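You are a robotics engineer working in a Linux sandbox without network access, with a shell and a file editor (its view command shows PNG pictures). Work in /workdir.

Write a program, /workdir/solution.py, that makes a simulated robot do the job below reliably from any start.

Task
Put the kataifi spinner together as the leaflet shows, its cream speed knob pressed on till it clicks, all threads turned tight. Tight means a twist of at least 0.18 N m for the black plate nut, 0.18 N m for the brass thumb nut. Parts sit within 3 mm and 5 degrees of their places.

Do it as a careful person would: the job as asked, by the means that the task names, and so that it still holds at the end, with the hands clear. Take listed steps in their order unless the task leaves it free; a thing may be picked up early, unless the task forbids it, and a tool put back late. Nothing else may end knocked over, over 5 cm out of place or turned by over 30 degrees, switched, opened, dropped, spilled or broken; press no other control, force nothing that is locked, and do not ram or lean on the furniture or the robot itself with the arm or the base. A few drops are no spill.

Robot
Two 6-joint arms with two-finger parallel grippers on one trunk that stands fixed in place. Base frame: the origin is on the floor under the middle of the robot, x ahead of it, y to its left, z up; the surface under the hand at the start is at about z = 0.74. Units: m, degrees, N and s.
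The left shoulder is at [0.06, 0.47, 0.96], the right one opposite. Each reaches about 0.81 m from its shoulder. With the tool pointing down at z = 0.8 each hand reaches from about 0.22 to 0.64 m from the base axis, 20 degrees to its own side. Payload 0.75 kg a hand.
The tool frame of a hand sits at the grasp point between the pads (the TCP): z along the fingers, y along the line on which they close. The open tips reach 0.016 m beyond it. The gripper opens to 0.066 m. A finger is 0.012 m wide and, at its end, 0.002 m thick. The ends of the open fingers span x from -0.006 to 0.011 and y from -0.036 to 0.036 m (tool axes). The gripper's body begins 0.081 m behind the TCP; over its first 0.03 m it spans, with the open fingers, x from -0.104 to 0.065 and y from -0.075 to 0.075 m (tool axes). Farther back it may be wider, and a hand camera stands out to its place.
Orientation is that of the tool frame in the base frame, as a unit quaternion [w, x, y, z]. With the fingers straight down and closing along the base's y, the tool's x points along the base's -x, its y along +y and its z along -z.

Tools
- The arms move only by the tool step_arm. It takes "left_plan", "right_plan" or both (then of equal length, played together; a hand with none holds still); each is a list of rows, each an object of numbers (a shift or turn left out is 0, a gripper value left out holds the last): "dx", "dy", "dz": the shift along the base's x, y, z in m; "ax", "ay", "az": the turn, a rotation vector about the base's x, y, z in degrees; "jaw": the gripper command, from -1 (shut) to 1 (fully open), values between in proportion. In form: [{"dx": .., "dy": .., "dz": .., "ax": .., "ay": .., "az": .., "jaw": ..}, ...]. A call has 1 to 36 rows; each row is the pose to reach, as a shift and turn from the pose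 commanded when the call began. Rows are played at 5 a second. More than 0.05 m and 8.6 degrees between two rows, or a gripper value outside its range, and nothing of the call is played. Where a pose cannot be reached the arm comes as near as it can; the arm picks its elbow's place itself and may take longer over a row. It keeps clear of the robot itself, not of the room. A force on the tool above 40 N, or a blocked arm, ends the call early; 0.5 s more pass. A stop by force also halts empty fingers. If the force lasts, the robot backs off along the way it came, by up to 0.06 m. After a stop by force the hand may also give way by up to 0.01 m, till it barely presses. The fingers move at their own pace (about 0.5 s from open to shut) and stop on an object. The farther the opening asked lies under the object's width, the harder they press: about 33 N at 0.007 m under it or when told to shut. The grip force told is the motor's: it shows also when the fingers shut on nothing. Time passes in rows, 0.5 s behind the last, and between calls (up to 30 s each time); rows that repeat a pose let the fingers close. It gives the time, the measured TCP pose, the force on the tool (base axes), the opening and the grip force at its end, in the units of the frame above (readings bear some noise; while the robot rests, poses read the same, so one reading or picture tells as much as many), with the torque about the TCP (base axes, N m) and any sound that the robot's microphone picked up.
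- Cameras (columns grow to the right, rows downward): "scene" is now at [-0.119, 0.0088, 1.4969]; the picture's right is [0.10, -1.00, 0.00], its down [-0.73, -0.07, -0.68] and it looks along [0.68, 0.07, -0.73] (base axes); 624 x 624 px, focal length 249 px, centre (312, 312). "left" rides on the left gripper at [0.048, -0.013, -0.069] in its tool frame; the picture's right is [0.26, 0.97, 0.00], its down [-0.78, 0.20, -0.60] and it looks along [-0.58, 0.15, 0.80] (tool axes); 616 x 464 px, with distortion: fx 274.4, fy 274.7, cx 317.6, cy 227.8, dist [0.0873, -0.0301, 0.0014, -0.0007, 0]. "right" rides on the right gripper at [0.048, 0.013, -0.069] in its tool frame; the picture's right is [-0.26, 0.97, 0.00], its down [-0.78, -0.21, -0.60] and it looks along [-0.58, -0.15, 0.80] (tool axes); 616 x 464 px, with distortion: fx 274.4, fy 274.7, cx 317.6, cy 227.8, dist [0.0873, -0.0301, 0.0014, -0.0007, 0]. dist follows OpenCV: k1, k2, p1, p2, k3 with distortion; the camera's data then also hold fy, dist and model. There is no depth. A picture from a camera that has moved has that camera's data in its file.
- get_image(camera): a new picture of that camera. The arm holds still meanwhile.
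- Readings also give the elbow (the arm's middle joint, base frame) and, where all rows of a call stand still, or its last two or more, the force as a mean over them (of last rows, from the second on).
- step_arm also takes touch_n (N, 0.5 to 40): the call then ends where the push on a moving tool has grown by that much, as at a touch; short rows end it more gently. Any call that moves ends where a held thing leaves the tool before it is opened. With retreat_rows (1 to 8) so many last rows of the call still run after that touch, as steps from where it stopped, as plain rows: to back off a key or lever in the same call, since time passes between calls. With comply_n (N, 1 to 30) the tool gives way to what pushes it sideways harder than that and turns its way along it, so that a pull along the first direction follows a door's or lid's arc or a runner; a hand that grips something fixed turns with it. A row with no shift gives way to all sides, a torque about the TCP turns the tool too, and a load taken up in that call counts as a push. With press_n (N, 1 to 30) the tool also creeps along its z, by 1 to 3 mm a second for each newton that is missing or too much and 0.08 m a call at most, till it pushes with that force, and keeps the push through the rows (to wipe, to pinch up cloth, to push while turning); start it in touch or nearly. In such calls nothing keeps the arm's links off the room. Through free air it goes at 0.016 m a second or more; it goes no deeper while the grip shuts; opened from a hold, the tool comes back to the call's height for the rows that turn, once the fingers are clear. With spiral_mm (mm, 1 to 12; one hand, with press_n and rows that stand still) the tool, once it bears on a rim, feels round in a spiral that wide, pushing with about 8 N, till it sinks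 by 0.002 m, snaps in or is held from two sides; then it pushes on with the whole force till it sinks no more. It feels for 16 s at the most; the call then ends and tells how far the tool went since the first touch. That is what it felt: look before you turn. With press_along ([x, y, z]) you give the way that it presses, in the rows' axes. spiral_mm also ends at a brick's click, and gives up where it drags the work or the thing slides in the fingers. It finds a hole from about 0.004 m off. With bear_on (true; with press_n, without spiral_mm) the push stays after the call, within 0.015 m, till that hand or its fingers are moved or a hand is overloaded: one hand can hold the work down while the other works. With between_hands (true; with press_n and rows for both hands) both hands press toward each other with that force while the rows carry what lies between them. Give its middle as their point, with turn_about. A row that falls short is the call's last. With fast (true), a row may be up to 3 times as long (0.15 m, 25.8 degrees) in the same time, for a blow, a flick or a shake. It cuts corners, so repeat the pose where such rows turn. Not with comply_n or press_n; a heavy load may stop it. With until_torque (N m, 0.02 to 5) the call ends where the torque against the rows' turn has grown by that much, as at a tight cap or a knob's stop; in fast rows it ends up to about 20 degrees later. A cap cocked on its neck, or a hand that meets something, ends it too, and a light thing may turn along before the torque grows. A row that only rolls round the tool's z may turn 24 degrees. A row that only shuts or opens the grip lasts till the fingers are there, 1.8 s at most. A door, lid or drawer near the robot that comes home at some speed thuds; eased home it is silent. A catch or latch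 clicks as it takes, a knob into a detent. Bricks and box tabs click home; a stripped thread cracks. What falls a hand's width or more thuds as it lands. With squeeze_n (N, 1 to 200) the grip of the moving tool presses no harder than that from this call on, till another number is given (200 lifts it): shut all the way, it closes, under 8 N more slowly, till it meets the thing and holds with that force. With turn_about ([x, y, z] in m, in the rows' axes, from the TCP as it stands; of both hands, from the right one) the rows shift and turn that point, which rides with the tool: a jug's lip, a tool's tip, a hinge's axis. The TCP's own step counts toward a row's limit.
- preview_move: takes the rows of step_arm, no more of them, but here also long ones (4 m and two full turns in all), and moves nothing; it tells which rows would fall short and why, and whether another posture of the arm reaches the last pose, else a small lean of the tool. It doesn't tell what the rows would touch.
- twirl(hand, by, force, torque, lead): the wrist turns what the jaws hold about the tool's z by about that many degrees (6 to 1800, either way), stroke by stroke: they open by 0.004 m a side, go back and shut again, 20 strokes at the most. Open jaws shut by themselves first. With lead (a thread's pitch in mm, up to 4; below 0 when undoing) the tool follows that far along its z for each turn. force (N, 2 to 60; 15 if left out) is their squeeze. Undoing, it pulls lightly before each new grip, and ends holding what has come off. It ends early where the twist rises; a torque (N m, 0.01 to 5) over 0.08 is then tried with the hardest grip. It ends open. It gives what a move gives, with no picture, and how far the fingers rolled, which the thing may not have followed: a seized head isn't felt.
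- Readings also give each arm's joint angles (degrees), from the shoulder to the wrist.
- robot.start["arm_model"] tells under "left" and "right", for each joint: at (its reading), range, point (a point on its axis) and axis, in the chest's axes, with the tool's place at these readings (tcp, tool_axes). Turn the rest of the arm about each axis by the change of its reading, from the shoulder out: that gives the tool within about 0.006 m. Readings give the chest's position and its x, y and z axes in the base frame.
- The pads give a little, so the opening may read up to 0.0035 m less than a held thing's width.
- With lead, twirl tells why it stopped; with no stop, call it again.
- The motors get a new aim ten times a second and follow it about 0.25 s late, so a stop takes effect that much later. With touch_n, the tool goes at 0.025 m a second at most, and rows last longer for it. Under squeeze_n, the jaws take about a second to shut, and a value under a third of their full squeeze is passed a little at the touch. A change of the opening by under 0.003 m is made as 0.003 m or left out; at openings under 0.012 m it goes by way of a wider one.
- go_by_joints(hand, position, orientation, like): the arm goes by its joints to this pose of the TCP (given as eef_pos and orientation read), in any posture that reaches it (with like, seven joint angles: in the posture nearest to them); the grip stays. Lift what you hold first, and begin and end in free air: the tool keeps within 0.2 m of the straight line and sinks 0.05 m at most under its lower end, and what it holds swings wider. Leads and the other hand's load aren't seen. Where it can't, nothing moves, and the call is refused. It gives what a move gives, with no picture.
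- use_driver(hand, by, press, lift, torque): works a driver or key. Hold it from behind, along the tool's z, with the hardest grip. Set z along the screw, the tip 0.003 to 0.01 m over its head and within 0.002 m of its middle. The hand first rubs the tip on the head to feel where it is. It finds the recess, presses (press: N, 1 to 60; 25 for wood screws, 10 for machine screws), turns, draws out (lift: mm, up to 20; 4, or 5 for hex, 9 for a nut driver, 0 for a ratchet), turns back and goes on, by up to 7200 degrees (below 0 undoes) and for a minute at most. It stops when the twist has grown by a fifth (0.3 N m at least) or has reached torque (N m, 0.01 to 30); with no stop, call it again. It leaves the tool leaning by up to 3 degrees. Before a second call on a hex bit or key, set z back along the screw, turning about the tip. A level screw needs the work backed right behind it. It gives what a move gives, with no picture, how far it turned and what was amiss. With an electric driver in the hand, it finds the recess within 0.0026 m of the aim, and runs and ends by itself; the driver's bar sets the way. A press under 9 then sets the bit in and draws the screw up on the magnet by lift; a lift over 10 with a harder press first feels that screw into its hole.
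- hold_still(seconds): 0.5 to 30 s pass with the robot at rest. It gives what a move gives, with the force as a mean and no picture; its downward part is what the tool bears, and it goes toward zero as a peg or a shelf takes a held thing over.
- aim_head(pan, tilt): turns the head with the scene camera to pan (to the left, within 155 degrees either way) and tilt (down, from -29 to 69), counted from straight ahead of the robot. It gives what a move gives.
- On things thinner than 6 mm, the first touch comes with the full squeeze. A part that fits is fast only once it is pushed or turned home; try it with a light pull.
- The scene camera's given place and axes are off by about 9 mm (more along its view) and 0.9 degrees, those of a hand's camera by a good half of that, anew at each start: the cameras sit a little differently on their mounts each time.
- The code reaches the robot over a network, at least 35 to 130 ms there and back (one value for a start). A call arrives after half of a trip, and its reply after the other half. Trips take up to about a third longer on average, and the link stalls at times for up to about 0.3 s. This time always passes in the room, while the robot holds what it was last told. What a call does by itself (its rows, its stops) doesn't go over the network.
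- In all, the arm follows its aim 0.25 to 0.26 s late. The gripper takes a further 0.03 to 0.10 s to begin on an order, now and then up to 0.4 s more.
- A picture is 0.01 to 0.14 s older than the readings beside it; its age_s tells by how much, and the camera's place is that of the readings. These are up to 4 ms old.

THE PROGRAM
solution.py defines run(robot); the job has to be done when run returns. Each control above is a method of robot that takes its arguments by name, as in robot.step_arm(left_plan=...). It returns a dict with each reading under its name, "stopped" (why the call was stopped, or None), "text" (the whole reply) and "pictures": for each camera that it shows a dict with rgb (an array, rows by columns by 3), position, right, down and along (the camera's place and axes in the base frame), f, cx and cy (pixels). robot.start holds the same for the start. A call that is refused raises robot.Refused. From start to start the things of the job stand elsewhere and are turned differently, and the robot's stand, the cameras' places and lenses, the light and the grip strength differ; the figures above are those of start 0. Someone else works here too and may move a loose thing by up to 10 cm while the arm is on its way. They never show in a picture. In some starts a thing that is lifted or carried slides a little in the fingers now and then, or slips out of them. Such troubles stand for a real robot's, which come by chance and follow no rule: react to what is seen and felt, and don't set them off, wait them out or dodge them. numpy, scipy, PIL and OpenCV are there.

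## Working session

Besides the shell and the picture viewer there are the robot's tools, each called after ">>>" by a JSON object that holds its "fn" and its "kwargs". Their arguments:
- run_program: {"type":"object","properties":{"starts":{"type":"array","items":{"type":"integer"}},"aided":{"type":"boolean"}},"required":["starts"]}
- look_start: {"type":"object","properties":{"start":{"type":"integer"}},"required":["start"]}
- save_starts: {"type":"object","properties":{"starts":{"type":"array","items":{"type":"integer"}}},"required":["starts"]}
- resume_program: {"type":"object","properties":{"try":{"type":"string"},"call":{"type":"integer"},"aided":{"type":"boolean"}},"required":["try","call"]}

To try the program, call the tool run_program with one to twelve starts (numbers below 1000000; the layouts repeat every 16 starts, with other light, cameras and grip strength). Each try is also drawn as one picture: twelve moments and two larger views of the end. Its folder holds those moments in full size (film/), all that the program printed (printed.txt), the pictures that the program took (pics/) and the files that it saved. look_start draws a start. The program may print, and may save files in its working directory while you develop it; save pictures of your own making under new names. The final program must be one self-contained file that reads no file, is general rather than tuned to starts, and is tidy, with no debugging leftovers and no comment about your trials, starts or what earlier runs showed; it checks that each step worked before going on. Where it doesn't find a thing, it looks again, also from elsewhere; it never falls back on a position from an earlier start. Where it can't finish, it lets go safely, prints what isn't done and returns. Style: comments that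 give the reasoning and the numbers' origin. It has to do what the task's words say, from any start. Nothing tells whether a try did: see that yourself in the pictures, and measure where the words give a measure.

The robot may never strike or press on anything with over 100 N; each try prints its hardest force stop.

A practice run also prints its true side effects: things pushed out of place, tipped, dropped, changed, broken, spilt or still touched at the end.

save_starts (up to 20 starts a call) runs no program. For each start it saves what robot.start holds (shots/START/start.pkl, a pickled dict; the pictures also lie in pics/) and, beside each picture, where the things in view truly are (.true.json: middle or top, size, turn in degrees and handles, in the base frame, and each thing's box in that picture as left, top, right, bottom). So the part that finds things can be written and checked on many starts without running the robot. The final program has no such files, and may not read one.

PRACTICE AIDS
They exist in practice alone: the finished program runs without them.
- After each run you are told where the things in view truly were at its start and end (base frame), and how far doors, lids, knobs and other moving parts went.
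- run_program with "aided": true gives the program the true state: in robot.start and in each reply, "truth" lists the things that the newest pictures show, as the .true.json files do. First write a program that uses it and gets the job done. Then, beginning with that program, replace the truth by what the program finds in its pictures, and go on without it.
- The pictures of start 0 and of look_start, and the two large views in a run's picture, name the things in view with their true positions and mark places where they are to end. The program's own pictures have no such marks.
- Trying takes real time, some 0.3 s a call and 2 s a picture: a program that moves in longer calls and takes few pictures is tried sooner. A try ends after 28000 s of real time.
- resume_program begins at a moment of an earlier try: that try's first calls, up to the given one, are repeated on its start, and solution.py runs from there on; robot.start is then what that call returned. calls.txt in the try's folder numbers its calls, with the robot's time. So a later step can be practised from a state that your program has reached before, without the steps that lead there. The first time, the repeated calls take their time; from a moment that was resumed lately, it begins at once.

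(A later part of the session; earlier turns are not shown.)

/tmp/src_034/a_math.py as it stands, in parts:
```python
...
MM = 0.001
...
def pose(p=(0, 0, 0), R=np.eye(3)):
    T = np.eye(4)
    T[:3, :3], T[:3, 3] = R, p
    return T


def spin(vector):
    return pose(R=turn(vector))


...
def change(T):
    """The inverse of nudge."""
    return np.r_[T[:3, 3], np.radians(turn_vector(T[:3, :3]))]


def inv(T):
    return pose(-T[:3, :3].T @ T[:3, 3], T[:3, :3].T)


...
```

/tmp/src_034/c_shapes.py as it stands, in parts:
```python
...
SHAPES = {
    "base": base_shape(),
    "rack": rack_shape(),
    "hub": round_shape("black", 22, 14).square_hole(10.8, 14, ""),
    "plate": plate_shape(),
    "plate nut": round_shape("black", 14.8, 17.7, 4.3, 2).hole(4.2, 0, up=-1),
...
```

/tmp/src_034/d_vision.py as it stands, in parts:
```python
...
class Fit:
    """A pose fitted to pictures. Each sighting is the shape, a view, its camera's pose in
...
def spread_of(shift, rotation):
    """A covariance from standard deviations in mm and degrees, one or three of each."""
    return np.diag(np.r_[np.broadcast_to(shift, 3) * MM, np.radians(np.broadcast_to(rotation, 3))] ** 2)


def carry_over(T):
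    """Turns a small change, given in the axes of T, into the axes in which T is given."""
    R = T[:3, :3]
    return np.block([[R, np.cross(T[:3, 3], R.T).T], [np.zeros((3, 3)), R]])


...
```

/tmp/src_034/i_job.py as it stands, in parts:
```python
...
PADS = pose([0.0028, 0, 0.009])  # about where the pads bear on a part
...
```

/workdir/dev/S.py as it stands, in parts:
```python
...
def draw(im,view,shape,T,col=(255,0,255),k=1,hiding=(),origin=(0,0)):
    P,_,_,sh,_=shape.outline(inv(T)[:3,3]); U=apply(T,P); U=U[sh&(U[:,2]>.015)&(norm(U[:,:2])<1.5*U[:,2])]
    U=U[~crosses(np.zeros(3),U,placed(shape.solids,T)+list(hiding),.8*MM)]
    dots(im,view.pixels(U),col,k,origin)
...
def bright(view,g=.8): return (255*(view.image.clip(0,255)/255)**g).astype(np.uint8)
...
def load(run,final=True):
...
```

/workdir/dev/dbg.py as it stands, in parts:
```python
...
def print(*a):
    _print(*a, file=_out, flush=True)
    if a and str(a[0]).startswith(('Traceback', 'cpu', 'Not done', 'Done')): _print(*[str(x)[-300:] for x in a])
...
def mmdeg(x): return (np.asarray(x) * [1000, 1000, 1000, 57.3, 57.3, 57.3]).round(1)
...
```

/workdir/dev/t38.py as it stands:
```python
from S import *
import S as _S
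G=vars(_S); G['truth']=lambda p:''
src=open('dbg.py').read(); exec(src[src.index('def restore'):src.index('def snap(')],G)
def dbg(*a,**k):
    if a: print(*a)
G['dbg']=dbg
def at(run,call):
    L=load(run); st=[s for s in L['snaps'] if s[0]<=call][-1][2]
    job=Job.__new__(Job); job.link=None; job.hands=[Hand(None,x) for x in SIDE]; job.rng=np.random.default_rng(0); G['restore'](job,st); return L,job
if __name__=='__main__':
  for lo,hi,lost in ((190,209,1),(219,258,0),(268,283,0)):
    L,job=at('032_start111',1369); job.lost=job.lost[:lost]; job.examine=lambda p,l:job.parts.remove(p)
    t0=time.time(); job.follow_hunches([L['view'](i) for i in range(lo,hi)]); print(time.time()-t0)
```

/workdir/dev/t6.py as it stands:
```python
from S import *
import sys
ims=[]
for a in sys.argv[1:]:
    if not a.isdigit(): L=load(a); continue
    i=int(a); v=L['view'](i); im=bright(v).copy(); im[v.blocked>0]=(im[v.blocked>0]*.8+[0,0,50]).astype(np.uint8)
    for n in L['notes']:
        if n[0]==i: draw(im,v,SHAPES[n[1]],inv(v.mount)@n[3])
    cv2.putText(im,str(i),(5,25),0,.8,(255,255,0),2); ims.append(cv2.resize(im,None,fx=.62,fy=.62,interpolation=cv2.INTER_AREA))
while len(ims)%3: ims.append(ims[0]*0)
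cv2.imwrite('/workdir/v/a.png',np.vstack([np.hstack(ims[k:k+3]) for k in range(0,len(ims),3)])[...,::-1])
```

View /workdir/v/a.png

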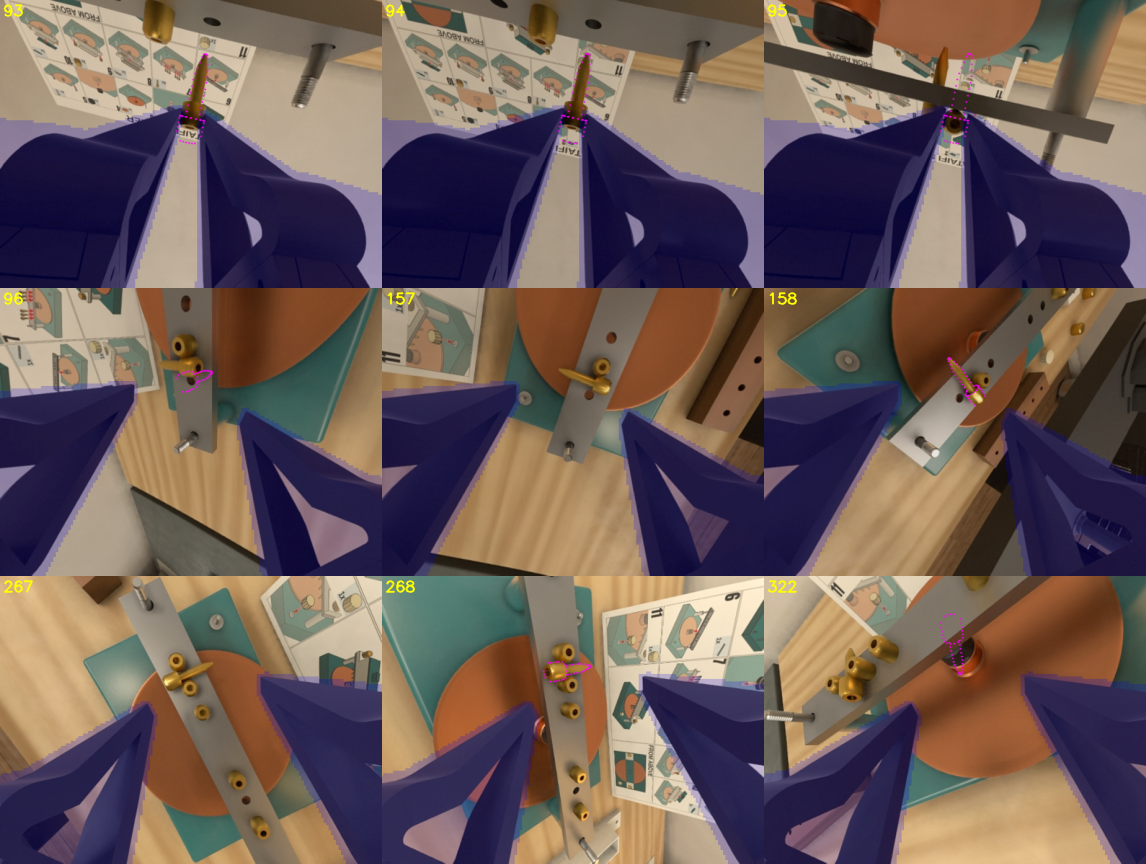

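```bash
cd /workdir/dev; export OMP_NUM_THREADS=1; cat > t43.py <<'E'
from t38 import *
L=load('034_start117'); ims=[]
for i in (91,92,93,94,95):
    v=L['view'](i); n=[n for n in L['notes'] if n[0]==i][0]; held=[m for m in L['notes'] if m[0]==91][0][3]
    carry=carry_over(inv(held)@PADS); loose=carry@spread_of([2,.3,2],[.5,2,.5])@carry.T
    search=[(SHAPES['nozzle'],v,v.mount,[])],(12,8,5,3,2)
    res=[]
    for a in range(-100,101,10):
        for sx in (-6,-3,0,3,6):
            for sz in (-4,0,4):
                f=Fit(PADS@pose([sx*MM,0,sz*MM])@spin(a*Y)@inv(PADS)@held,loose,*search); res.append((f.worth,f.count,f.total,mmdeg(change(inv(PADS)@f.pose@inv(held)@PADS)),f.pose))
    res.sort(key=lambda r:-r[0]); print(i,[r[:4] for r in res[:3]])
    row=[]
    for T in (None,n[3],res[0][4]):
        im=cv2.resize(bright(v)[60:260,240:390],None,fx=1.6,fy=1.6,interpolation=cv2.INTER_CUBIC)
        if T is not None: draw(im,v,SHAPES['nozzle'],inv(v.mount)@T,k=1.6,origin=(240,60))
        row.append(im)
    ims.append(np.vstack(row))
cv2.imwrite('/workdir/v/a.png',np.hstack(ims)[...,::-1])
E
python t43.py; grep -h "EXAMINE" ../runs/0[23]*/dbg.txt | cut -c1-150 | awk '{print}' | head -90
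```

```text
91 [(52, 29, 35, array([-0.1,  0. ,  0.5, -0. ,  0.6,  0.1])), (50, 28, 34, array([ 0. , -0. , -0.1, -0. , -0.4,  0. ])), (50, 28, 34, array([ 0.1, -0. , -0.1, -0. , -0.5,  0.1]))]
92 [(38, 26, 40, array([  5.9,   0.2,   3.5,  -0.5, -39.3,   0.9])), (37, 25, 38, array([  6.2,   0.1,  -0.3,  -0.4, -38.7,   0.6])), (32, 23, 37, array([  1.2,   0.2,   4.1,  -0.2, -28.9,   0.5]))]
93 [(41, 27, 40, array([  5.6,   0.2,   3.4,  -0.4, -38.8,   0.6])), (36, 25, 39, array([  6.4,   0.2,  -0.5,  -0.3, -39.2,   0.4])), (34, 24, 38, array([  6.6,  -0. ,  -3.1,  -0.2, -38.8,   0.3]))]
94 [(41, 27, 40, array([  5.4,   0.1,   3.6,  -0.4, -38.3,   0.7])), (34, 24, 38, array([  3.8,   0.2,   4.6,  -0.2, -38.7,   0.3])), (34, 24, 38, array([  4. ,   0.1,   4.1,  -0.3, -38.7,   0.4]))]
95 [(7, 11, 26, array([ 3.5, -0.1, -5.5, -0. , 70.9, -0.1])), (2, 9, 25, array([ 2.7, -0.1, -3.8, -0. , 71.1, -0. ])), (2, 9, 25, array([ 1.3, -0. , -1.2, -0. , 71.2, -0. ]))]
   EXAMINE thumb nut [45, 46] 0.9 60 tilt 90 [ 312.69 -107.75   13.87] TRUE(312,-108,2.0) tilt 90 yaw 28 base [0.517, 0.005],-88.0
   EXAMINE knob [61, 62] 0.14 9 tilt 90 [ 539.92 -154.24   64.81] T?
   EXAMINE knob [63, 64] 0.29 19 tilt 53 [547.45 -44.61  73.52] T?
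   EXAMINE knob [81, 82] 0.23 19 tilt 90 [598.61 -18.11  66.62] T?
   EXAMINE knob [83, 84] 0.35 23 tilt 90 [-182.5   225.56   36.29] T?
   EXAMINE knob [101, 102] 0.41 32 tilt 67 [ 228.45 -164.89   72.11] T?
   EXAMINE knob [103, 104] 0.38 25 tilt 24 [199.27 170.67  25.05] T?
   EXAMINE lid [155, 156] 0.9 118 tilt 137 [355.36 -42.2   14.1 ] TRUE(356,-42,1.0) tilt 137 yaw -152 base [0.517, 0.005],-88.0
   EXAMINE lid [172, 173] 0.8 101 tilt 179 [345.02 -25.86  14.62] TRUE(345,-25,0.0) tilt 180 yaw -149 base [0.517, 0.005],-88.0
   EXAMINE lid [192, 193] 0.94 91 tilt 137 [382.67 -31.26  15.01] TRUE(382,-30,1.0) tilt 137 yaw 29 base [0.517, 0.005],-88.0
   EXAMINE hopper [225, 226] 0.74 331 tilt 0 [356.42  75.79  28.78] TRUE(356,77,0.0) tilt 0 yaw -153 base [0.517, 0.005],-88.0
   EXAMINE nozzle [244, 245] 0.83 81 tilt 82 [-155.03 -136.31    5.87] TRUE(-155,-137,-19.0) tilt 82 yaw -108 base [0.517, 0.005],-88.0
   EXAMINE knob [45, 46] 0.88 56 tilt 7 [ 363.44 -142.98   13.22] TRUE(365,-143,0.0) tilt 180 yaw 126 base [0.529, -0.113],-94.0
   EXAMINE thumb nut [75, 76] 0.87 54 tilt 5 [ 429.54 -147.2    13.17] TRUE(429,-146,0.0) tilt 180 yaw -6 base [0.529, -0.113],-94.0
   EXAMINE hopper [97, 98] 0.91 374 tilt 0 [317.15 252.36  27.94] TRUE(316,254,0.0) tilt 0 yaw -170 base [0.529, -0.113],-94.0
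   EXAMINE lid [110, 111] 0.97 147 tilt 1 [343.13   7.9   13.76] TRUE(343,10,0.0) tilt 0 yaw 72 base [0.529, -0.113],-94.0
   EXAMINE nozzle [122, 123] 0.86 83 tilt 82 [  93.73 -131.1     5.61] TRUE(94,-132,-18.0) tilt 82 yaw 82 base [0.529, -0.113],-94.0
   EXAMINE knob [46, 47] 0.56 43 tilt 90 [ 384.61 -188.88   15.81] T?
   EXAMINE hopper [48, 49] 0.47 140 tilt 83 [236.33  -9.21  73.22] TRUE(290,96,0.0) tilt 0 yaw 89 base [0.505, 0.1],-90.0
   EXAMINE hopper [50, 51] 0.49 180 tilt 0 [289.89  71.17  28.25] TRUE(290,96,0.0) tilt 0 yaw 89 base [0.505, 0.1],-90.0
   EXAMINE hopper [68, 69] 0.92 411 tilt 0 [290.14  96.19  28.51] TRUE(290,96,0.0) tilt 0 yaw 89 base [0.505, 0.1],-90.0
   EXAMINE knob [100, 101] 0.82 54 tilt 7 [345.37 -99.91  10.55] T?
   EXAMINE thumb nut [102, 103] 0.84 51 tilt 90 [ 417.83 -130.55   14.5 ] TRUE(418,-132,2.0) tilt 90 yaw 54 base [0.505, 0.1],-90.0
   EXAMINE knob [126, 127] 0.88 57 tilt 7 [ 392.13 -132.16   10.63] T?
   EXAMINE lid [128, 129] 0.85 117 tilt 135 [364.49  -2.26  15.46] TRUE(364,-3,1.0) tilt 137 yaw 66 base [0.505, 0.1],-90.0
   EXAMINE lid [145, 146] 0.89 107 tilt 180 [348.57   3.08  13.7 ] TRUE(349,3,0.0) tilt 180 yaw 81 base [0.505, 0.1],-90.0
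   EXAMINE lid [164, 165] 0.88 105 tilt 137 [317.97  20.52  15.49] TRUE(318,19,1.0) tilt 137 yaw 89 base [0.505, 0.1],-90.0
   EXAMINE lid [175, 176] 0.8 97 tilt 180 [338.99  19.27  13.22] TRUE(339,19,0.0) tilt 180 yaw 93 base [0.505, 0.1],-90.0
   EXAMINE nozzle [47, 48] 0.26 25 tilt 35 [  27.15 -238.33   70.97] TRUE(23,-243,-19.0) tilt 82 yaw -8 base [0.527, -0.105],-87.0
   EXAMINE nozzle [49, 50] 0.28 22 tilt 61 [ 128.98 -224.6    21.2 ] TRUE(128,-223,-18.0) tilt 82 yaw 14 base [0.527, -0.105],-87.0
   EXAMINE nozzle [75, 76] 0.78 80 tilt 82 [ -76.45 -223.29    6.17] TRUE(-77,-223,-18.0) tilt 82 yaw 93 base [0.527, -0.105],-87.0
   EXAMINE knob [93, 94] 0.85 55 tilt 0 [ 434.74 -174.23    8.96] T?
   EXAMINE plate nut [106, 107] 0.84 51 tilt 8 [-374.75 -129.89    9.32] TRUE(-375,-128,0.0) tilt 180 yaw 76 base [0.527, -0.105],-87.0
   EXAMINE bar [136, 137] 0.99 267 tilt 0 [108.49  -4.02  55.02] TRUE(109,-5,50.0) tilt 0 yaw 64 base [0.527, -0.105],-87.0
   EXAMINE lid [155, 156] 0.95 148 tilt 1 [386.6   19.11  13.28] TRUE(386,18,0.0) tilt 0 yaw 87 base [0.527, -0.105],-87.0
   EXAMINE plate nut [46, 47] 0.81 50 tilt 10 [222.03 121.67  10.21] TRUE(222,122,0.0) tilt 180 yaw 155 base [0.48, -0.021],86.0
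   EXAMINE thumb nut [76, 77] 0.9 66 tilt 90 [-374.35  217.03   13.83] TRUE(-426,136,0.0) tilt 0 yaw 150 base [0.48, -0.021],86.0
   EXAMINE lid [105, 106] 0.83 129 tilt 0 [-405.99  -19.53   13.74] TRUE(-405,-21,0.0) tilt 0 yaw -82 base [0.48, -0.021],86.0
   EXAMINE hub [117, 118] 0.82 112 tilt 3 [230.7  216.22   6.8 ] TRUE(230,218,0.0) tilt 0 yaw -27 base [0.48, -0.021],86.0
   EXAMINE thumb nut [45, 46] 0.92 69 tilt 90 [ 189.22 -240.27   14.24] TRUE(189,-240,2.0) tilt 90 yaw 90 base [0.51, -0.124],-90.0
   EXAMINE plate nut [69, 70] 0.07 5 tilt 90 [-388.95 -105.46   14.92] TRUE(-319,-120,0.0) tilt 0 yaw -179 base [0.51, -0.124],-90.0
   EXAMINE plate nut [85, 86] 0.85 53 tilt 0 [-318.99 -119.63    8.81] TRUE(-319,-120,0.0) tilt 0 yaw -179 base [0.51, -0.124],-90.0
   EXAMINE lid [104, 105] 0.72 117 tilt 2 [436.91 -24.7   13.64] TRUE(437,-24,0.0) tilt 0 yaw -54 base [0.51, -0.124],-90.0
   EXAMINE plate [117, 118] 0.85 169 tilt 0 [-351.42   54.86   11.72] TRUE(-352,54,0.0) tilt 0 yaw 25 base [0.51, -0.124],-90.0
   EXAMINE nozzle [70, 71] (0.75, 79, 'tilt', 82, array([ -76.61, -222.8 ,    6.08])) TRUE(-77,-223,-18.0) tilt 82 yaw 93 base [0.527, -0.105],-87.0
   EXAMINE nozzle [189, 190] (0.24, 20, 'tilt', 82, array([-78.8 ,   1.  , 127.36])) TRUE(-87,2,88.0) tilt 0 yaw 166 base [0.527, -0.106],-87.0
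   EXAMINE plate [45, 46] (0.76, 143, 'tilt', 0, array([-347.8 ,   12.57,   11.78])) TRUE(-348,16,0.0) tilt 0 yaw 24 base [0.524, 0.031],-96.0
   EXAMINE nozzle [116, 117] (0.74, 73, 'tilt', 82, array([ 136.93, -129.81,    5.44])) TRUE(134,-132,-19.0) tilt 82 yaw -52 base [0.524, 0.031],-96.0
   EXAMINE nozzle [125, 126] (0.83, 87, 'tilt', 82, array([  5.55, 127.97,   5.97])) TRUE(5,129,-19.0) tilt 82 yaw 52 base [0.48, -0.021],86.0
   EXAMINE nozzle [45, 46] (0.81, 79, 'tilt', 82, array([-151.28, -202.88,    5.64])) TRUE(-152,-202,-18.0) tilt 82 yaw -5 base [0.52, -0.14],-94.0
   EXAMINE nozzle [47, 48] (0.77, 79, 'tilt', 82, array([ -30.66, -240.91,    5.98])) TRUE(-31,-241,-18.0) tilt 82 yaw 144 base [0.52, -0.14],-94.0
   EXAMINE bar [94, 95] (0.98, 252, 'tilt', 0, array([211.27, -16.57,   4.88])) TRUE(211,-16,0.0) tilt 0 yaw 89 base [0.51, -0.124],-90.0
   EXAMINE bar [97, 98] (0.98, 290, 'tilt', 0, array([209.93, -15.18,   5.08])) TRUE(211,-15,0.0) tilt 0 yaw 91 base [0.506, 0.075],-89.0
   EXAMINE hopper [75, 76] (0.43, 89, 'tilt', 180, array([308.44, 128.13,  27.21])) TRUE(306,56,0.0) tilt 0 yaw 89 base [0.529, 0.081],-88.0
   EXAMINE bar [101, 102] (0.98, 245, 'tilt', 1, array([  40.19, -154.21,    4.85])) TRUE(41,-155,0.0) tilt 0 yaw 169 base [0.529, 0.081],-88.0
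   EXAMINE knob [103, 104] (0.83, 54, 'tilt', 0, array([ 142.34, -130.91,   10.14])) TRUE(143,-130,0.0) tilt 0 yaw -18 base [0.529, 0.081],-88.0
   EXAMINE nozzle [105, 106] (0.74, 77, 'tilt', 82, array([  -3.21, -172.84,    5.15])) TRUE(-3,-174,-18.0) tilt 82 yaw 123 base [0.529, 0.081],-88.0
   EXAMINE nozzle [205, 206] (0.16, 11, 'tilt', 35, array([ 579.28, -116.74,   71.05])) TRUE(87,2,88.0) tilt 0 yaw 146 base [0.529, 0.081],-88.0
   EXAMINE nozzle [207, 208] (0.0, 0, 'tilt', 35, array([ 569.18, -264.42,   70.93])) TRUE(87,2,88.0) tilt 0 yaw 146 base [0.529, 0.081],-88.0
   EXAMINE hopper [225, 226] (0.95, 383, 'tilt', 0, array([307.02,  56.47,  27.11])) TRUE(306,56,0.0) tilt 0 yaw 89 base [0.529, 0.081],-88.0
   EXAMINE thumb nut [255, 256] (0.84, 52, 'tilt', 0, array([368.09,  85.66,  10.63])) TRUE(367,87,0.0) tilt 0 yaw 46 base [0.529, 0.081],-88.0
   EXAMINE nozzle [44, 45] (0.66, 52, 'tilt', 82, array([  22.  , -144.58,    5.87])) TRUE(22,-145,-19.0) tilt 82 yaw 74 base [0.517, 0.005],-88.0
   EXAMINE plate [61, 62] (0.73, 146, 'tilt', 1, array([-397.56,    2.33,   11.04])) TRUE(-397,3,0.0) tilt 0 yaw -85 base [0.517, 0.005],-88.0
   EXAMINE plate [43, 44] (0.77, 154, 'tilt', 0, array([-388.84,   47.18,   11.56])) TRUE(-389,45,0.0) tilt 0 yaw -39 base [0.528, -0.111],-92.0
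   EXAMINE sleeve [96, 97] (0.42, 27, 'tilt', 90, array([  -1.88, -138.66,   11.41])) TRUE(-2,-137,-21.0) tilt 90 yaw -86 base [0.528, -0.111],-92.0
   EXAMINE sleeve [109, 110] (0.9, 71, 'tilt', 90, array([  -3.91, -139.33,   10.8 ])) TRUE(-3,-139,-21.0) tilt 90 yaw -85 base [0.528, -0.111],-92.0
   EXAMINE sleeve [122, 123] (0.9, 72, 'tilt', 90, array([  -4.01, -142.4 ,    9.88])) TRUE(-3,-142,-21.0) tilt 90 yaw -83 base [0.528, -0.111],-92.0
   EXAMINE sleeve [144, 145] (0.93, 52, 'tilt', 90, array([  -5.35, -146.53,   10.56])) TRUE(-4,-146,-21.0) tilt 90 yaw -83 base [0.528, -0.111],-92.0
   EXAMINE knob [153, 154] (0.95, 62, 'tilt', 0, array([  83.53, -137.69,    8.85])) T?
   EXAMINE sleeve [171, 172] (0.9, 72, 'tilt', 90, array([  -5.24, -147.3 ,   10.55])) TRUE(-4,-147,-21.0) tilt 90 yaw -83 base [0.528, -0.111],-92.0
   EXAMINE sleeve [184, 185] (0.89, 49, 'tilt', 90, array([  -4.81, -148.83,   10.25])) TRUE(-5,-148,-21.0) tilt 90 yaw -83 base [0.528, -0.111],-92.0
   EXAMINE nozzle [201, 202] (0.75, 64, 'tilt', 82, array([  32.23, -164.54,    6.82])) TRUE(34,-165,-18.0) tilt 82 yaw -113 base [0.528, -0.111],-92.
   EXAMINE sleeve [11, 12] (0.93, 54, 'tilt', 90, array([ -17.95, -152.39,    9.93])) TRUE(-18,-153,-21.0) tilt 90 yaw -94 base [0.528, -0.111],-92.0
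   EXAMINE nozzle [13, 14] (0.77, 70, 'tilt', 82, array([  -8.26, -176.2 ,    5.  ])) TRUE(-7,-176,-18.0) tilt 82 yaw 120 base [0.528, -0.111],-92.0
   EXAMINE bar [41, 42] (0.98, 263, 'tilt', 0, array([244.38, -24.98,   4.13])) TRUE(245,-23,0.0) tilt 0 yaw 92 base [0.528, -0.111],-92.0
   EXAMINE nozzle [74, 75] (0.8, 78, 'tilt', 82, array([  36.06, -157.67,    5.25])) TRUE(37,-158,-19.0) tilt 82 yaw 110 base [0.528, -0.111],-92.0
   EXAMINE bar [97, 98] (0.97, 253, 'tilt', 0, array([199.32, -74.27,   5.47])) TRUE(201,-74,0.0) tilt 0 yaw 73 base [0.528, -0.113],-94.0
   EXAMINE bar [133, 134] (0.91, 254, 'tilt', 0, array([225.55, -82.76,   7.01])) TRUE(226,-81,0.0) tilt 0 yaw 71 base [0.528, -0.113],-94.0
   EXAMINE nozzle [162, 163] (0.86, 84, 'tilt', 82, array([487.35,  97.71,   5.94])) TRUE(485,101,-18.0) tilt 82 yaw 53 base [0.528, -0.113],-94.0
   EXAMINE knob [222, 223] (0.8, 53, 'tilt', 0, array([ 317.42, -139.88,    9.6 ])) T?
   EXAMINE hopper [240, 241] (0.48, 149, 'tilt', 103, array([ 481.61, -172.75,   67.38])) TRUE(478,-165,5.0) tilt 12 yaw -169 base [0.528, -0.113],-94
   EXAMINE hopper [242, 243] (0.95, 410, 'tilt', 12, array([ 476.52, -167.82,   32.32])) TRUE(478,-165,5.0) tilt 12 yaw -169 base [0.528, -0.113],-94.
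   EXAMINE lid [279, 280] (0.88, 135, 'tilt', 0, array([287.15,  18.82,  13.58])) TRUE(287,20,0.0) tilt 0 yaw 64 base [0.528, -0.113],-94.0
   EXAMINE plate [45, 46] (0.82, 160, 'tilt', 0, array([-333.26,  111.35,   11.22])) TRUE(-333,109,0.0) tilt 0 yaw -9 base [0.471, -0.05],-88.0
   EXAMINE bar [93, 94] (1.0, 251, 'tilt', 0, array([207.59, -57.63,   5.11])) TRUE(208,-55,0.0) tilt 0 yaw 71 base [0.47, -0.051],-88.0
   EXAMINE hopper [95, 96] (0.92, 347, 'tilt', 0, array([294.57, -47.13,  27.97])) TRUE(295,-44,0.0) tilt 0 yaw 82 base [0.47, -0.051],-88.0
   EXAMINE knob [97, 98] (0.62, 41, 'tilt', 0, array([ 123.99, -154.27,    9.66])) T?
   EXAMINE thumb nut [169, 170] (0.8, 59, 'tilt', 90, array([263.7 , -73.37,  13.83])) TRUE(263,-71,2.0) tilt 90 yaw 70 base [0.47, -0.051],-88.0
   EXAMINE nozzle [110, 111] (0.87, 85, 'tilt', 82, array([  -2.1 , -140.46,    5.58])) TRUE(-2,-140,-18.0) tilt 82 yaw -94 base [0.504, 0.051],-90.0
   EXAMINE hopper [178, 179] (0.17, 51, 'tilt', 90, array([  36.43, -260.8 ,   52.89])) TRUE(7,-61,69.0) tilt 0 yaw -180 base [0.504, 0.051],-90.0
```

View /workdir/v/a.png

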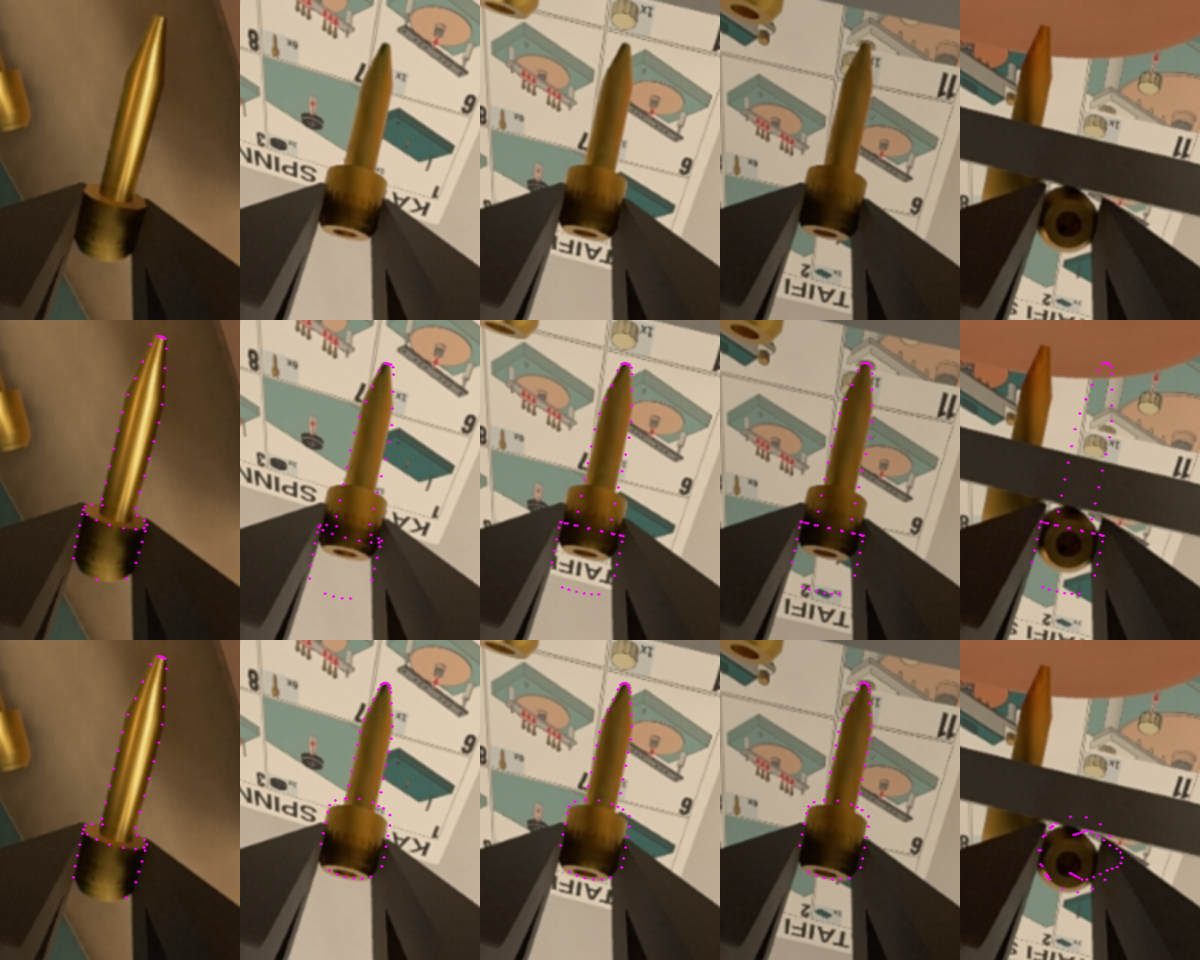

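```bash
cd /workdir; awk '/choose bar/{f=1} f' runs/034_start124/dbg.txt | cut -c1-175 | grep -v "^Trying\|   base " | head -150
```

```text
choose bar 2.5 ('right', 'bar', 'direct')
   confirm 80 (1.0, 160, array([ 0.1, -0.1,  0.5, -0. , -0. ,  0.1]))
pick bar right 2.5 lean 15 cam high [  20.   33.  108.  -12.   26. -150.] 56
   confirm 81 (0.94, 108, array([-0.3, -0.2,  0.7,  0.1, -0.2, -0.2]))
   closed 0.0396 29.4 [-1.2  0.1  1.3 -0.1 -0.3  0.2]
   in hand 82 0.88 69 [-0.5 -0.  -0.3  0.4  0.2  0.1]
   in hand 83 0.88 69 [-0.   0.1 -0.1  0.2  0.2  0.1]
      wider 0.57 40 0.77 39
   BASE MOVED [1.2 1.4 0.  0.  0.  1.2]
== over bar call 548 t 930.2 view 84
      at [ 0.   0.2 34.1 -0.1 -0.1 -0. ] [0.8, 1.7, -0.4]
      at [ 0.5 -0.4 26.4 -0.3 -0.1 -0.3] [2.3, 3.2, 2.3]
   >> 552 946.7 step_arm the right tool went since the first touch: [-0.0026, 0.0003, -0.0029] | stopped in row 6 (right hand): it sank and bears again, or is held from two si
      at [ 1.6  2.4 21.  -0.7 -2.1  0.7] [-13.2, -8.6, -3.4]
      at [ 1.6  1.1 20.1 -0.9 -2.2  0.7] [0.1, -0.6, 5.1]
   >> 554 966.5 step_arm the right tool went since the first touch: [-0.0003, 0.0001, -0.0016]
      at [ 2.4  1.  18.7 -1.8 -4.8  0.4] [10.2, 7.6, 6.2]
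   in hand 84 0.74 58 [  0.5   0.   -1.5   0.2 -12.1   0.8]
      at [ 0.6  1.1 20.  -1.3  7.2 -0.6] [10.2, 7.6, 6.2]
   in hand 85 0.74 58 [ 0.   0.  -0.   0.1 -0.1  0.1]
      wider 0.53 53 0.59 54
== over bar call 569 t 984.1 view 86
      at [ 0.2 -0.2 37.1 -0.2 -0.  -0. ] [1.9, 1.7, 2.2]
      at [ 0.2 -0.7 29.4 -0.3 -0.1 -0.1] [0.3, 0.5, 1.8]
   >> 573 1007.9 step_arm the right tool went since the first touch: [-0.0022, -0.0007, -0.0016]
      at [ 1.1  1.2 19.5 -0.4 -2.1  0. ] [-12.0, -4.3, 5.0]
      at [ 1.1  1.2 19.5 -0.3 -2.1  0.1] [-10.1, -3.9, 5.0]
   >> 575 1027.7 step_arm the right tool went since the first touch: [0.001, -0.0002, -0.0005]
      at [ 0.9  0.6 18.7 -0.6 -1.9  4. ] [10.0, 3.5, 7.9]
   in hand 86 0.14 9 [-18.3  -0.2 -17.1  -0.1  -8.7   0.2]
      at [ 0.9  0.6 18.7 -0.6 -1.9  4. ] [10.0, 3.5, 7.9]
== after bar call 579 t 1032.2 view 87
      wider 0.25 153 0.35 153
      wider 0.25 153 0.33 153
   SEAT bar 87 0.25 38 [-0.1  0.7 19.6 -0.6  4.  -0.9] 
      wider 0.37 104 0.41 104
      wider 0.63 117 0.6 117
   BASE MOVED [-1.4 -1.   0.   0.   0.  -0.9]
   SEAT bar 89 0.96 130 [ 0.  -0.  20.2 -6.7  7.2  0.4] 
      wider 0.54 94 0.53 92
   SEAT bar 90 0.96 107 [ 0.1 -0.1 20.1 -5.5  6.9  0.6] 
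   confirm 91 (0.59, 76, array([-0.2,  0.9,  0. ,  0. ,  0.1, -0.6]))
pick bar right 0.4 lean 25 cam low [ 30.  44.  60.  23.  64. -63.] 56
   confirm 92 (0.27, 25, array([ 1.9, -0.6, -0.3,  0. ,  0. , -0. ]))
   farther 0.31 29 [-2.8 -0.3  2.   1.1 -1.4  0.1]
   LOST bar [ 0.53 -0.11  0.88]
== trouble call 600 t 1067.8 view 93
TROUBLE the bar is not where it was 
   SEAT bar 93 1.0 133 [ 0.5 -0.6 22.   4.  -7.8  0.2] 
   SEAT bar 94 0.94 121 [-0.2 -0.3 21.2  5.2 -7.8  0.1] 
   SEAT bar 95 0.85 112 [-3.   0.6 17.8  2.9 -6.8  0.3] 
== after bar call 611 t 1081.3 view 96
   SEAT bar 96 1.0 133 [ 0.1 -0.4 21.9  4.  -7.9  0.2] 
   SEAT bar 97 0.98 122 [-0.2  0.1 20.3  6.6 -7.4  0.3] 
      wider 0.51 77 0.56 77
   SEAT bar 98 0.23 33 [-3.7  0.3 37.6  0.9 -1.1 -1.5] 
   confirm 99 (0.59, 75, array([ 0.1, -0.9, -0.3,  0. , -0.1, -0.5]))
pick bar right 0.6 lean 25 cam low [ 30.  43.  60.  23.  64. -63.] 56
   confirm 100 (0.26, 24, array([ 1.6, -0.1, -0.9,  0. , -0.3, -0.1]))
   farther 0.32 29 [-2.7  0.2  0.9  1.1 -1.7 -0. ]
   LOST bar [ 0.54 -0.11  0.88]
== trouble call 629 t 1109.7 view 101
TROUBLE the bar is not where it was 
   SEAT bar 101 1.0 133 [ 0.4 -0.4 21.8  3.9 -7.8  0.1] 
   SEAT bar 102 0.98 128 [-0.1 -0.5 22.1  3.2 -7.9  0.1] 
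   SEAT bar 103 0.41 56 [23.6  0.5 29.   0.2 -2.6 -0.9] 
== after bar call 640 t 1121.6 view 104
   SEAT bar 104 0.96 154 [-0.1 -0.3 20.1  2.7 -7.4  0.1] 
   SEAT bar 105 0.99 162 [-0.1 -0.  20.4  2.4 -7.5  0.2] 
   SEAT bar 106 0.92 140 [-0.4  0.1 20.4  3.3 -7.4  0.2] 
   confirm 107 (0.44, 67, array([-1.4, -0.9,  0.2, -0. , -0.2, -0.5]))
pick bar right 0.9 lean 30 cam low [ 29.  42.  65.  29.  60. -68.] 56
   confirm 108 (0.24, 22, array([-0.8,  0.6,  0.1,  0. ,  0.1, -0.1]))
   farther 0.31 29 [ 4.4  0.7 -1.4  1.2 -1.7  0.1]
   LOST bar [ 0.53 -0.12  0.88]
== trouble call 656 t 1140.3 view 109
TROUBLE the bar is not where it was 
   SEAT bar 109 0.78 102 [-3.2  0.7 16.8  1.9 -6.5  0.3] 
      wider 0.56 99 0.57 99
   SEAT bar 111 0.94 117 [-0.8  0.3 20.   6.1 -7.5  0.4] 
      wider 0.56 126 0.56 126
   SEAT bar 112 0.31 41 [-3.6  0.1 32.8 -0.6 -0.8 -3.5] 
== after bar call 670 t 1154.7 view 113
      wider 0.62 115 0.63 115
   SEAT bar 113 0.9 116 [-0.4  0.5 20.2  6.1 -7.1  0.5] 
   SEAT bar 114 0.96 125 [-0.4 -0.  21.1  5.5 -7.8  0.3] 
   SEAT bar 115 0.21 28 [-0.7  0.5 23.5 -0.5  0.6 -0.2] 
   confirm 116 (0.46, 67, array([ 0. , -1.3, -0.4,  0. , -0.1,  0.6]))
pick bar right 0.7 lean 35 cam low [ 27.  41.  68.  36.  58. -75.] 56
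   confirm 117 (0.16, 15, array([ 0.3,  0.2,  0.1,  0. , -0. ,  0.1]))
   farther 0.32 29 [11.   0.4 -0.3  0.1 -2.2 -1.3]
   LOST bar [ 0.53 -0.13  0.88]
== trouble call 686 t 1176.0 view 118
TROUBLE the bar is not where it was 
   SEAT bar 118 0.95 124 [ 0.1 -0.5 21.5  3.8 -7.7  0.1] 
   SEAT bar 119 1.0 131 [-0.  -0.6 22.1  2.4 -8.1  0. ] 
   SEAT bar 120 0.85 110 [-3.   1.  17.8  3.2 -6.8  0.4] 
== after bar call 697 t 1187.3 view 121
   SEAT bar 121 1.0 132 [ 0.3 -0.7 21.7  3.8 -7.9  0.1] 
   SEAT bar 122 0.99 129 [ 0.3 -0.4 22.   3.3 -8.   0.1] 
   SEAT bar 123 0.96 130 [ 0.4 -0.2 21.4  4.8 -7.7  0.2] 
   confirm 124 (0.45, 68, array([-2. , -0.6,  0.5, -0. , -0.2, -0.2]))
pick bar right 0.9 lean 25 cam low [ 30.  44.  59.  23.  65. -63.] 56
   confirm 125 (0.34, 31, array([-1.4,  0.2,  0.6, -0. , -0.1, -0.3]))
   farther 0.36 33 [ 0.1  0.3  1.6  0.9 -1.9 -0.2]
   LOST bar [ 0.53 -0.12  0.88]
== trouble call 713 t 1209.0 view 126
TROUBLE the bar is not where it was 
   SEAT bar 126 0.48 75 [-0.9 -1.4 24.7  2.8 -4.4  0.7] 
   SEAT bar 127 1.0 131 [ 0.2 -0.3 22.   4.5 -7.9  0.2] 
   SEAT bar 128 0.4 66 [-4.3  0.7 24.1  0.5 -1.9 -1.6] 
== after bar call 724 t 1222.2 view 129
   SEAT bar 129 1.0 156 [ 0.2 -0.1 21.1  5.2 -7.5  0.3] 
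   SEAT bar 130 1.0 136 [-0.2  0.7 20.3  6.9 -7.3  0.5] 
      wider 0.59 137 0.61 137
   SEAT bar 131 0.28 34 [-4.2 -0.1 39.   1.1 -0.5 -1.4] 
   confirm 132 (0.5, 67, array([-1.5, -0.9,  0.6, -0. , -0.1, -0.1]))
pick bar right 0.7 lean 30 cam low [ 29.  42.  64.  29.  60. -69.] 56
   confirm 133 (0.21, 19, array([-0.3,  0.2,  0.3,  0. ,  0. , -0.6]))
   farther 0.36 32 [13.   0.1 -0.7  1.2 -0.9 -0.5]
   LOST bar [ 0.53 -0.13  0.88]
== trouble call 741 t 1251.0 view 134
TROUBLE the bar is not where it was 
   SEAT bar 134 0.64 106 [-0.4 -0.8 22.3  3.6 -5.9  0.6] 
   SEAT bar 135 0.99 159 [-0.4  0.2 20.2  6.  -7.3  0.4] 
   SEAT bar 136 0.27 45 [-0.2  1.2 34.6 -0.  -0.9 -0.5] 
== after bar call 752 t 1264.0 view 137
   SEAT bar 137 0.98 137 [-0.  -0.3 20.4  5.9 -7.3  0.3] 
   SEAT bar 138 0.97 140 [-0.1 -0.1 20.3  4.2 -7.5  0.2] 
   SEAT bar 139 0.4 66 [-4.2  0.5 23.9  0.6 -2.  -1.6] 
   confirm 140 (0.5, 65, array([-1.1, -1.1,  0.1, -0. , -0.1,  0.2]))
pick bar right 1.2 lean 20 cam low [ 32.  46.  54.  18.  70. -59.] 56
   confirm 141 (0.2, 19, array([ 0.3,  0.3, -0.2, -0. ,  0.1, -1. ]))
   farther 0.35 33 [-2.3  0.7  2.7  1.1  0.4 -1. ]
   LOST bar [ 0.54 -0.11  0.88]
== trouble call 769 t 1286.3 view 142
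TROUBLE the bar is not where it was 
   SEAT bar 142 0.85 111 [ 0.1 -0.  19.9  6.1 -6.3  1.1] 
   SEAT bar 143 0.99 162 [-0.6  0.3 20.3  6.2 -7.4  0.4] 
   SEAT bar 144 0.29 35 [23.3  0.9 30.2  1.   0.7  0.3] 
== after bar call 781 t 1304.7 view 145
   SEAT bar 145 0.96 139 [-0.1 -1.1 20.2  6.4 -7.3  0.2] 
   SEAT bar 146 0.99 138 [-0.4  0.2 20.1  6.5 -7.5  0.5] 
      wider 0.51 98 0.51 98
   SEAT bar 147 0.72 91 [-2.9  0.8 17.2  3.5 -6.8  0.3] 
   confirm 148 (0.6, 77, array([ 0.2, -1.4, -0.2, -0. , -0.1, -0.6]))
pick bar right 1.4 lean 35 cam low [ 27.  41.  69.  36.  57. -75.] 56
   confirm 149 (0.23, 21, array([-1.3,  0.2,  0.1,  0. ,  0. , -0.2]))
   farther 0.31 29 [ 2.9  0.2 -0.7  0.8 -2.4  0. ]
   LOST bar [ 0.53 -0.12  0.88]
```

```bash
cd /workdir; awk '/call 781 /{f=1} f' runs/034_start124/dbg.txt | cut -c1-175 | grep -v "^Trying\|   base \|wider\|SEAT" | sed -n 8,70p; cd dev;  export OMP_NUM_THREADS=1; python t6.py 034_start124 83 84 85 86 89 93
```

```text
TROUBLE the bar is not where it was 
== after bar call 814 t 1358.2 view 154
   confirm 157 (0.6, 76, array([ 0. , -1.2, -0.3, -0. , -0.2, -0.5]))
pick bar right 1.5 lean 40 cam low [ 26.  40.  72.  43.  54. -81.] 56
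   confirm 158 (0.2, 18, array([-0.2,  0.1, -0.3, -0. , -0.1, -0.4]))
   farther 0.29 26 [-4.2  0.5  2.6 -0.  -0.7 -0.4]
   LOST bar [ 0.54 -0.11  0.88]
== trouble call 831 t 1385.3 view 159
TROUBLE the bar is not where it was 
== after bar call 842 t 1397.5 view 162
   confirm 165 (0.49, 64, array([-1.2, -0.8,  0.3,  0. , -0.2,  0.3]))
pick bar right 1.3 lean 25 cam low [ 30.  44.  59.  23.  65. -64.] 56
   confirm 166 (0.27, 25, array([ 1.8, -0.1, -0.3,  0.1, -0.1, -0.9]))
   farther 0.34 31 [-2.8  0.1  2.3 -0.8 -0.8 -0.8]
   LOST bar [ 0.54 -0.11  0.88]
== trouble call 860 t 1430.9 view 167
TROUBLE the bar is not where it was 
== after bar call 871 t 1444.2 view 170
   confirm 173 (0.45, 65, array([ 0.1, -1.4, -0.4,  0. , -0.1,  0.6]))
pick bar right 0.8 lean 25 cam low [ 30.  44.  60.  23.  65. -64.] 56
   confirm 174 (0.26, 24, array([ 2. ,  0.3, -0.4,  0.1, -0.2, -1.3]))
   farther 0.28 27 [-5.4 -0.1  0.9  0.5  0.9  0.7]
   LOST bar [ 0.53 -0.11  0.88]
== trouble call 888 t 1468.2 view 175
TROUBLE the bar is not where it was 
Not done: bar, nozzle, hopper, thumb nut, lid, knob (the bar is not where it was).
search ['bar'] [ 0.39 -0.25] [0.67 0.03] 8
   >> 895 1478.1 step_arm stopped in row 10 (right hand): the force on the tool passed its limit at 40 N (the readings are from after the stop); the commanded pose is now the 
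search ['bar'] [ 0.39 -0.25] [0.67 0.03] 8
   >> 902 1485.5 step_arm stopped in row 12 (right hand): the force on the tool passed its limit at 40 N (the readings are from after the stop); the commanded pose is now the 
search ['bar'] [ 0.39 -0.25] [0.67 0.03] 8
search ['bar'] [ 0.26 -0.7 ] [0.74 0.46] 4
   hunch bar 0.41 [ 0.6  -0.14  0.82]
   EXAMINE bar [199, 200] (0.88, 283, 'tilt', 11, array([-11.97,  50.59,  91.95])) 
== end call 973 t 1593.5 view 201
cpu 142 pictures 201
```

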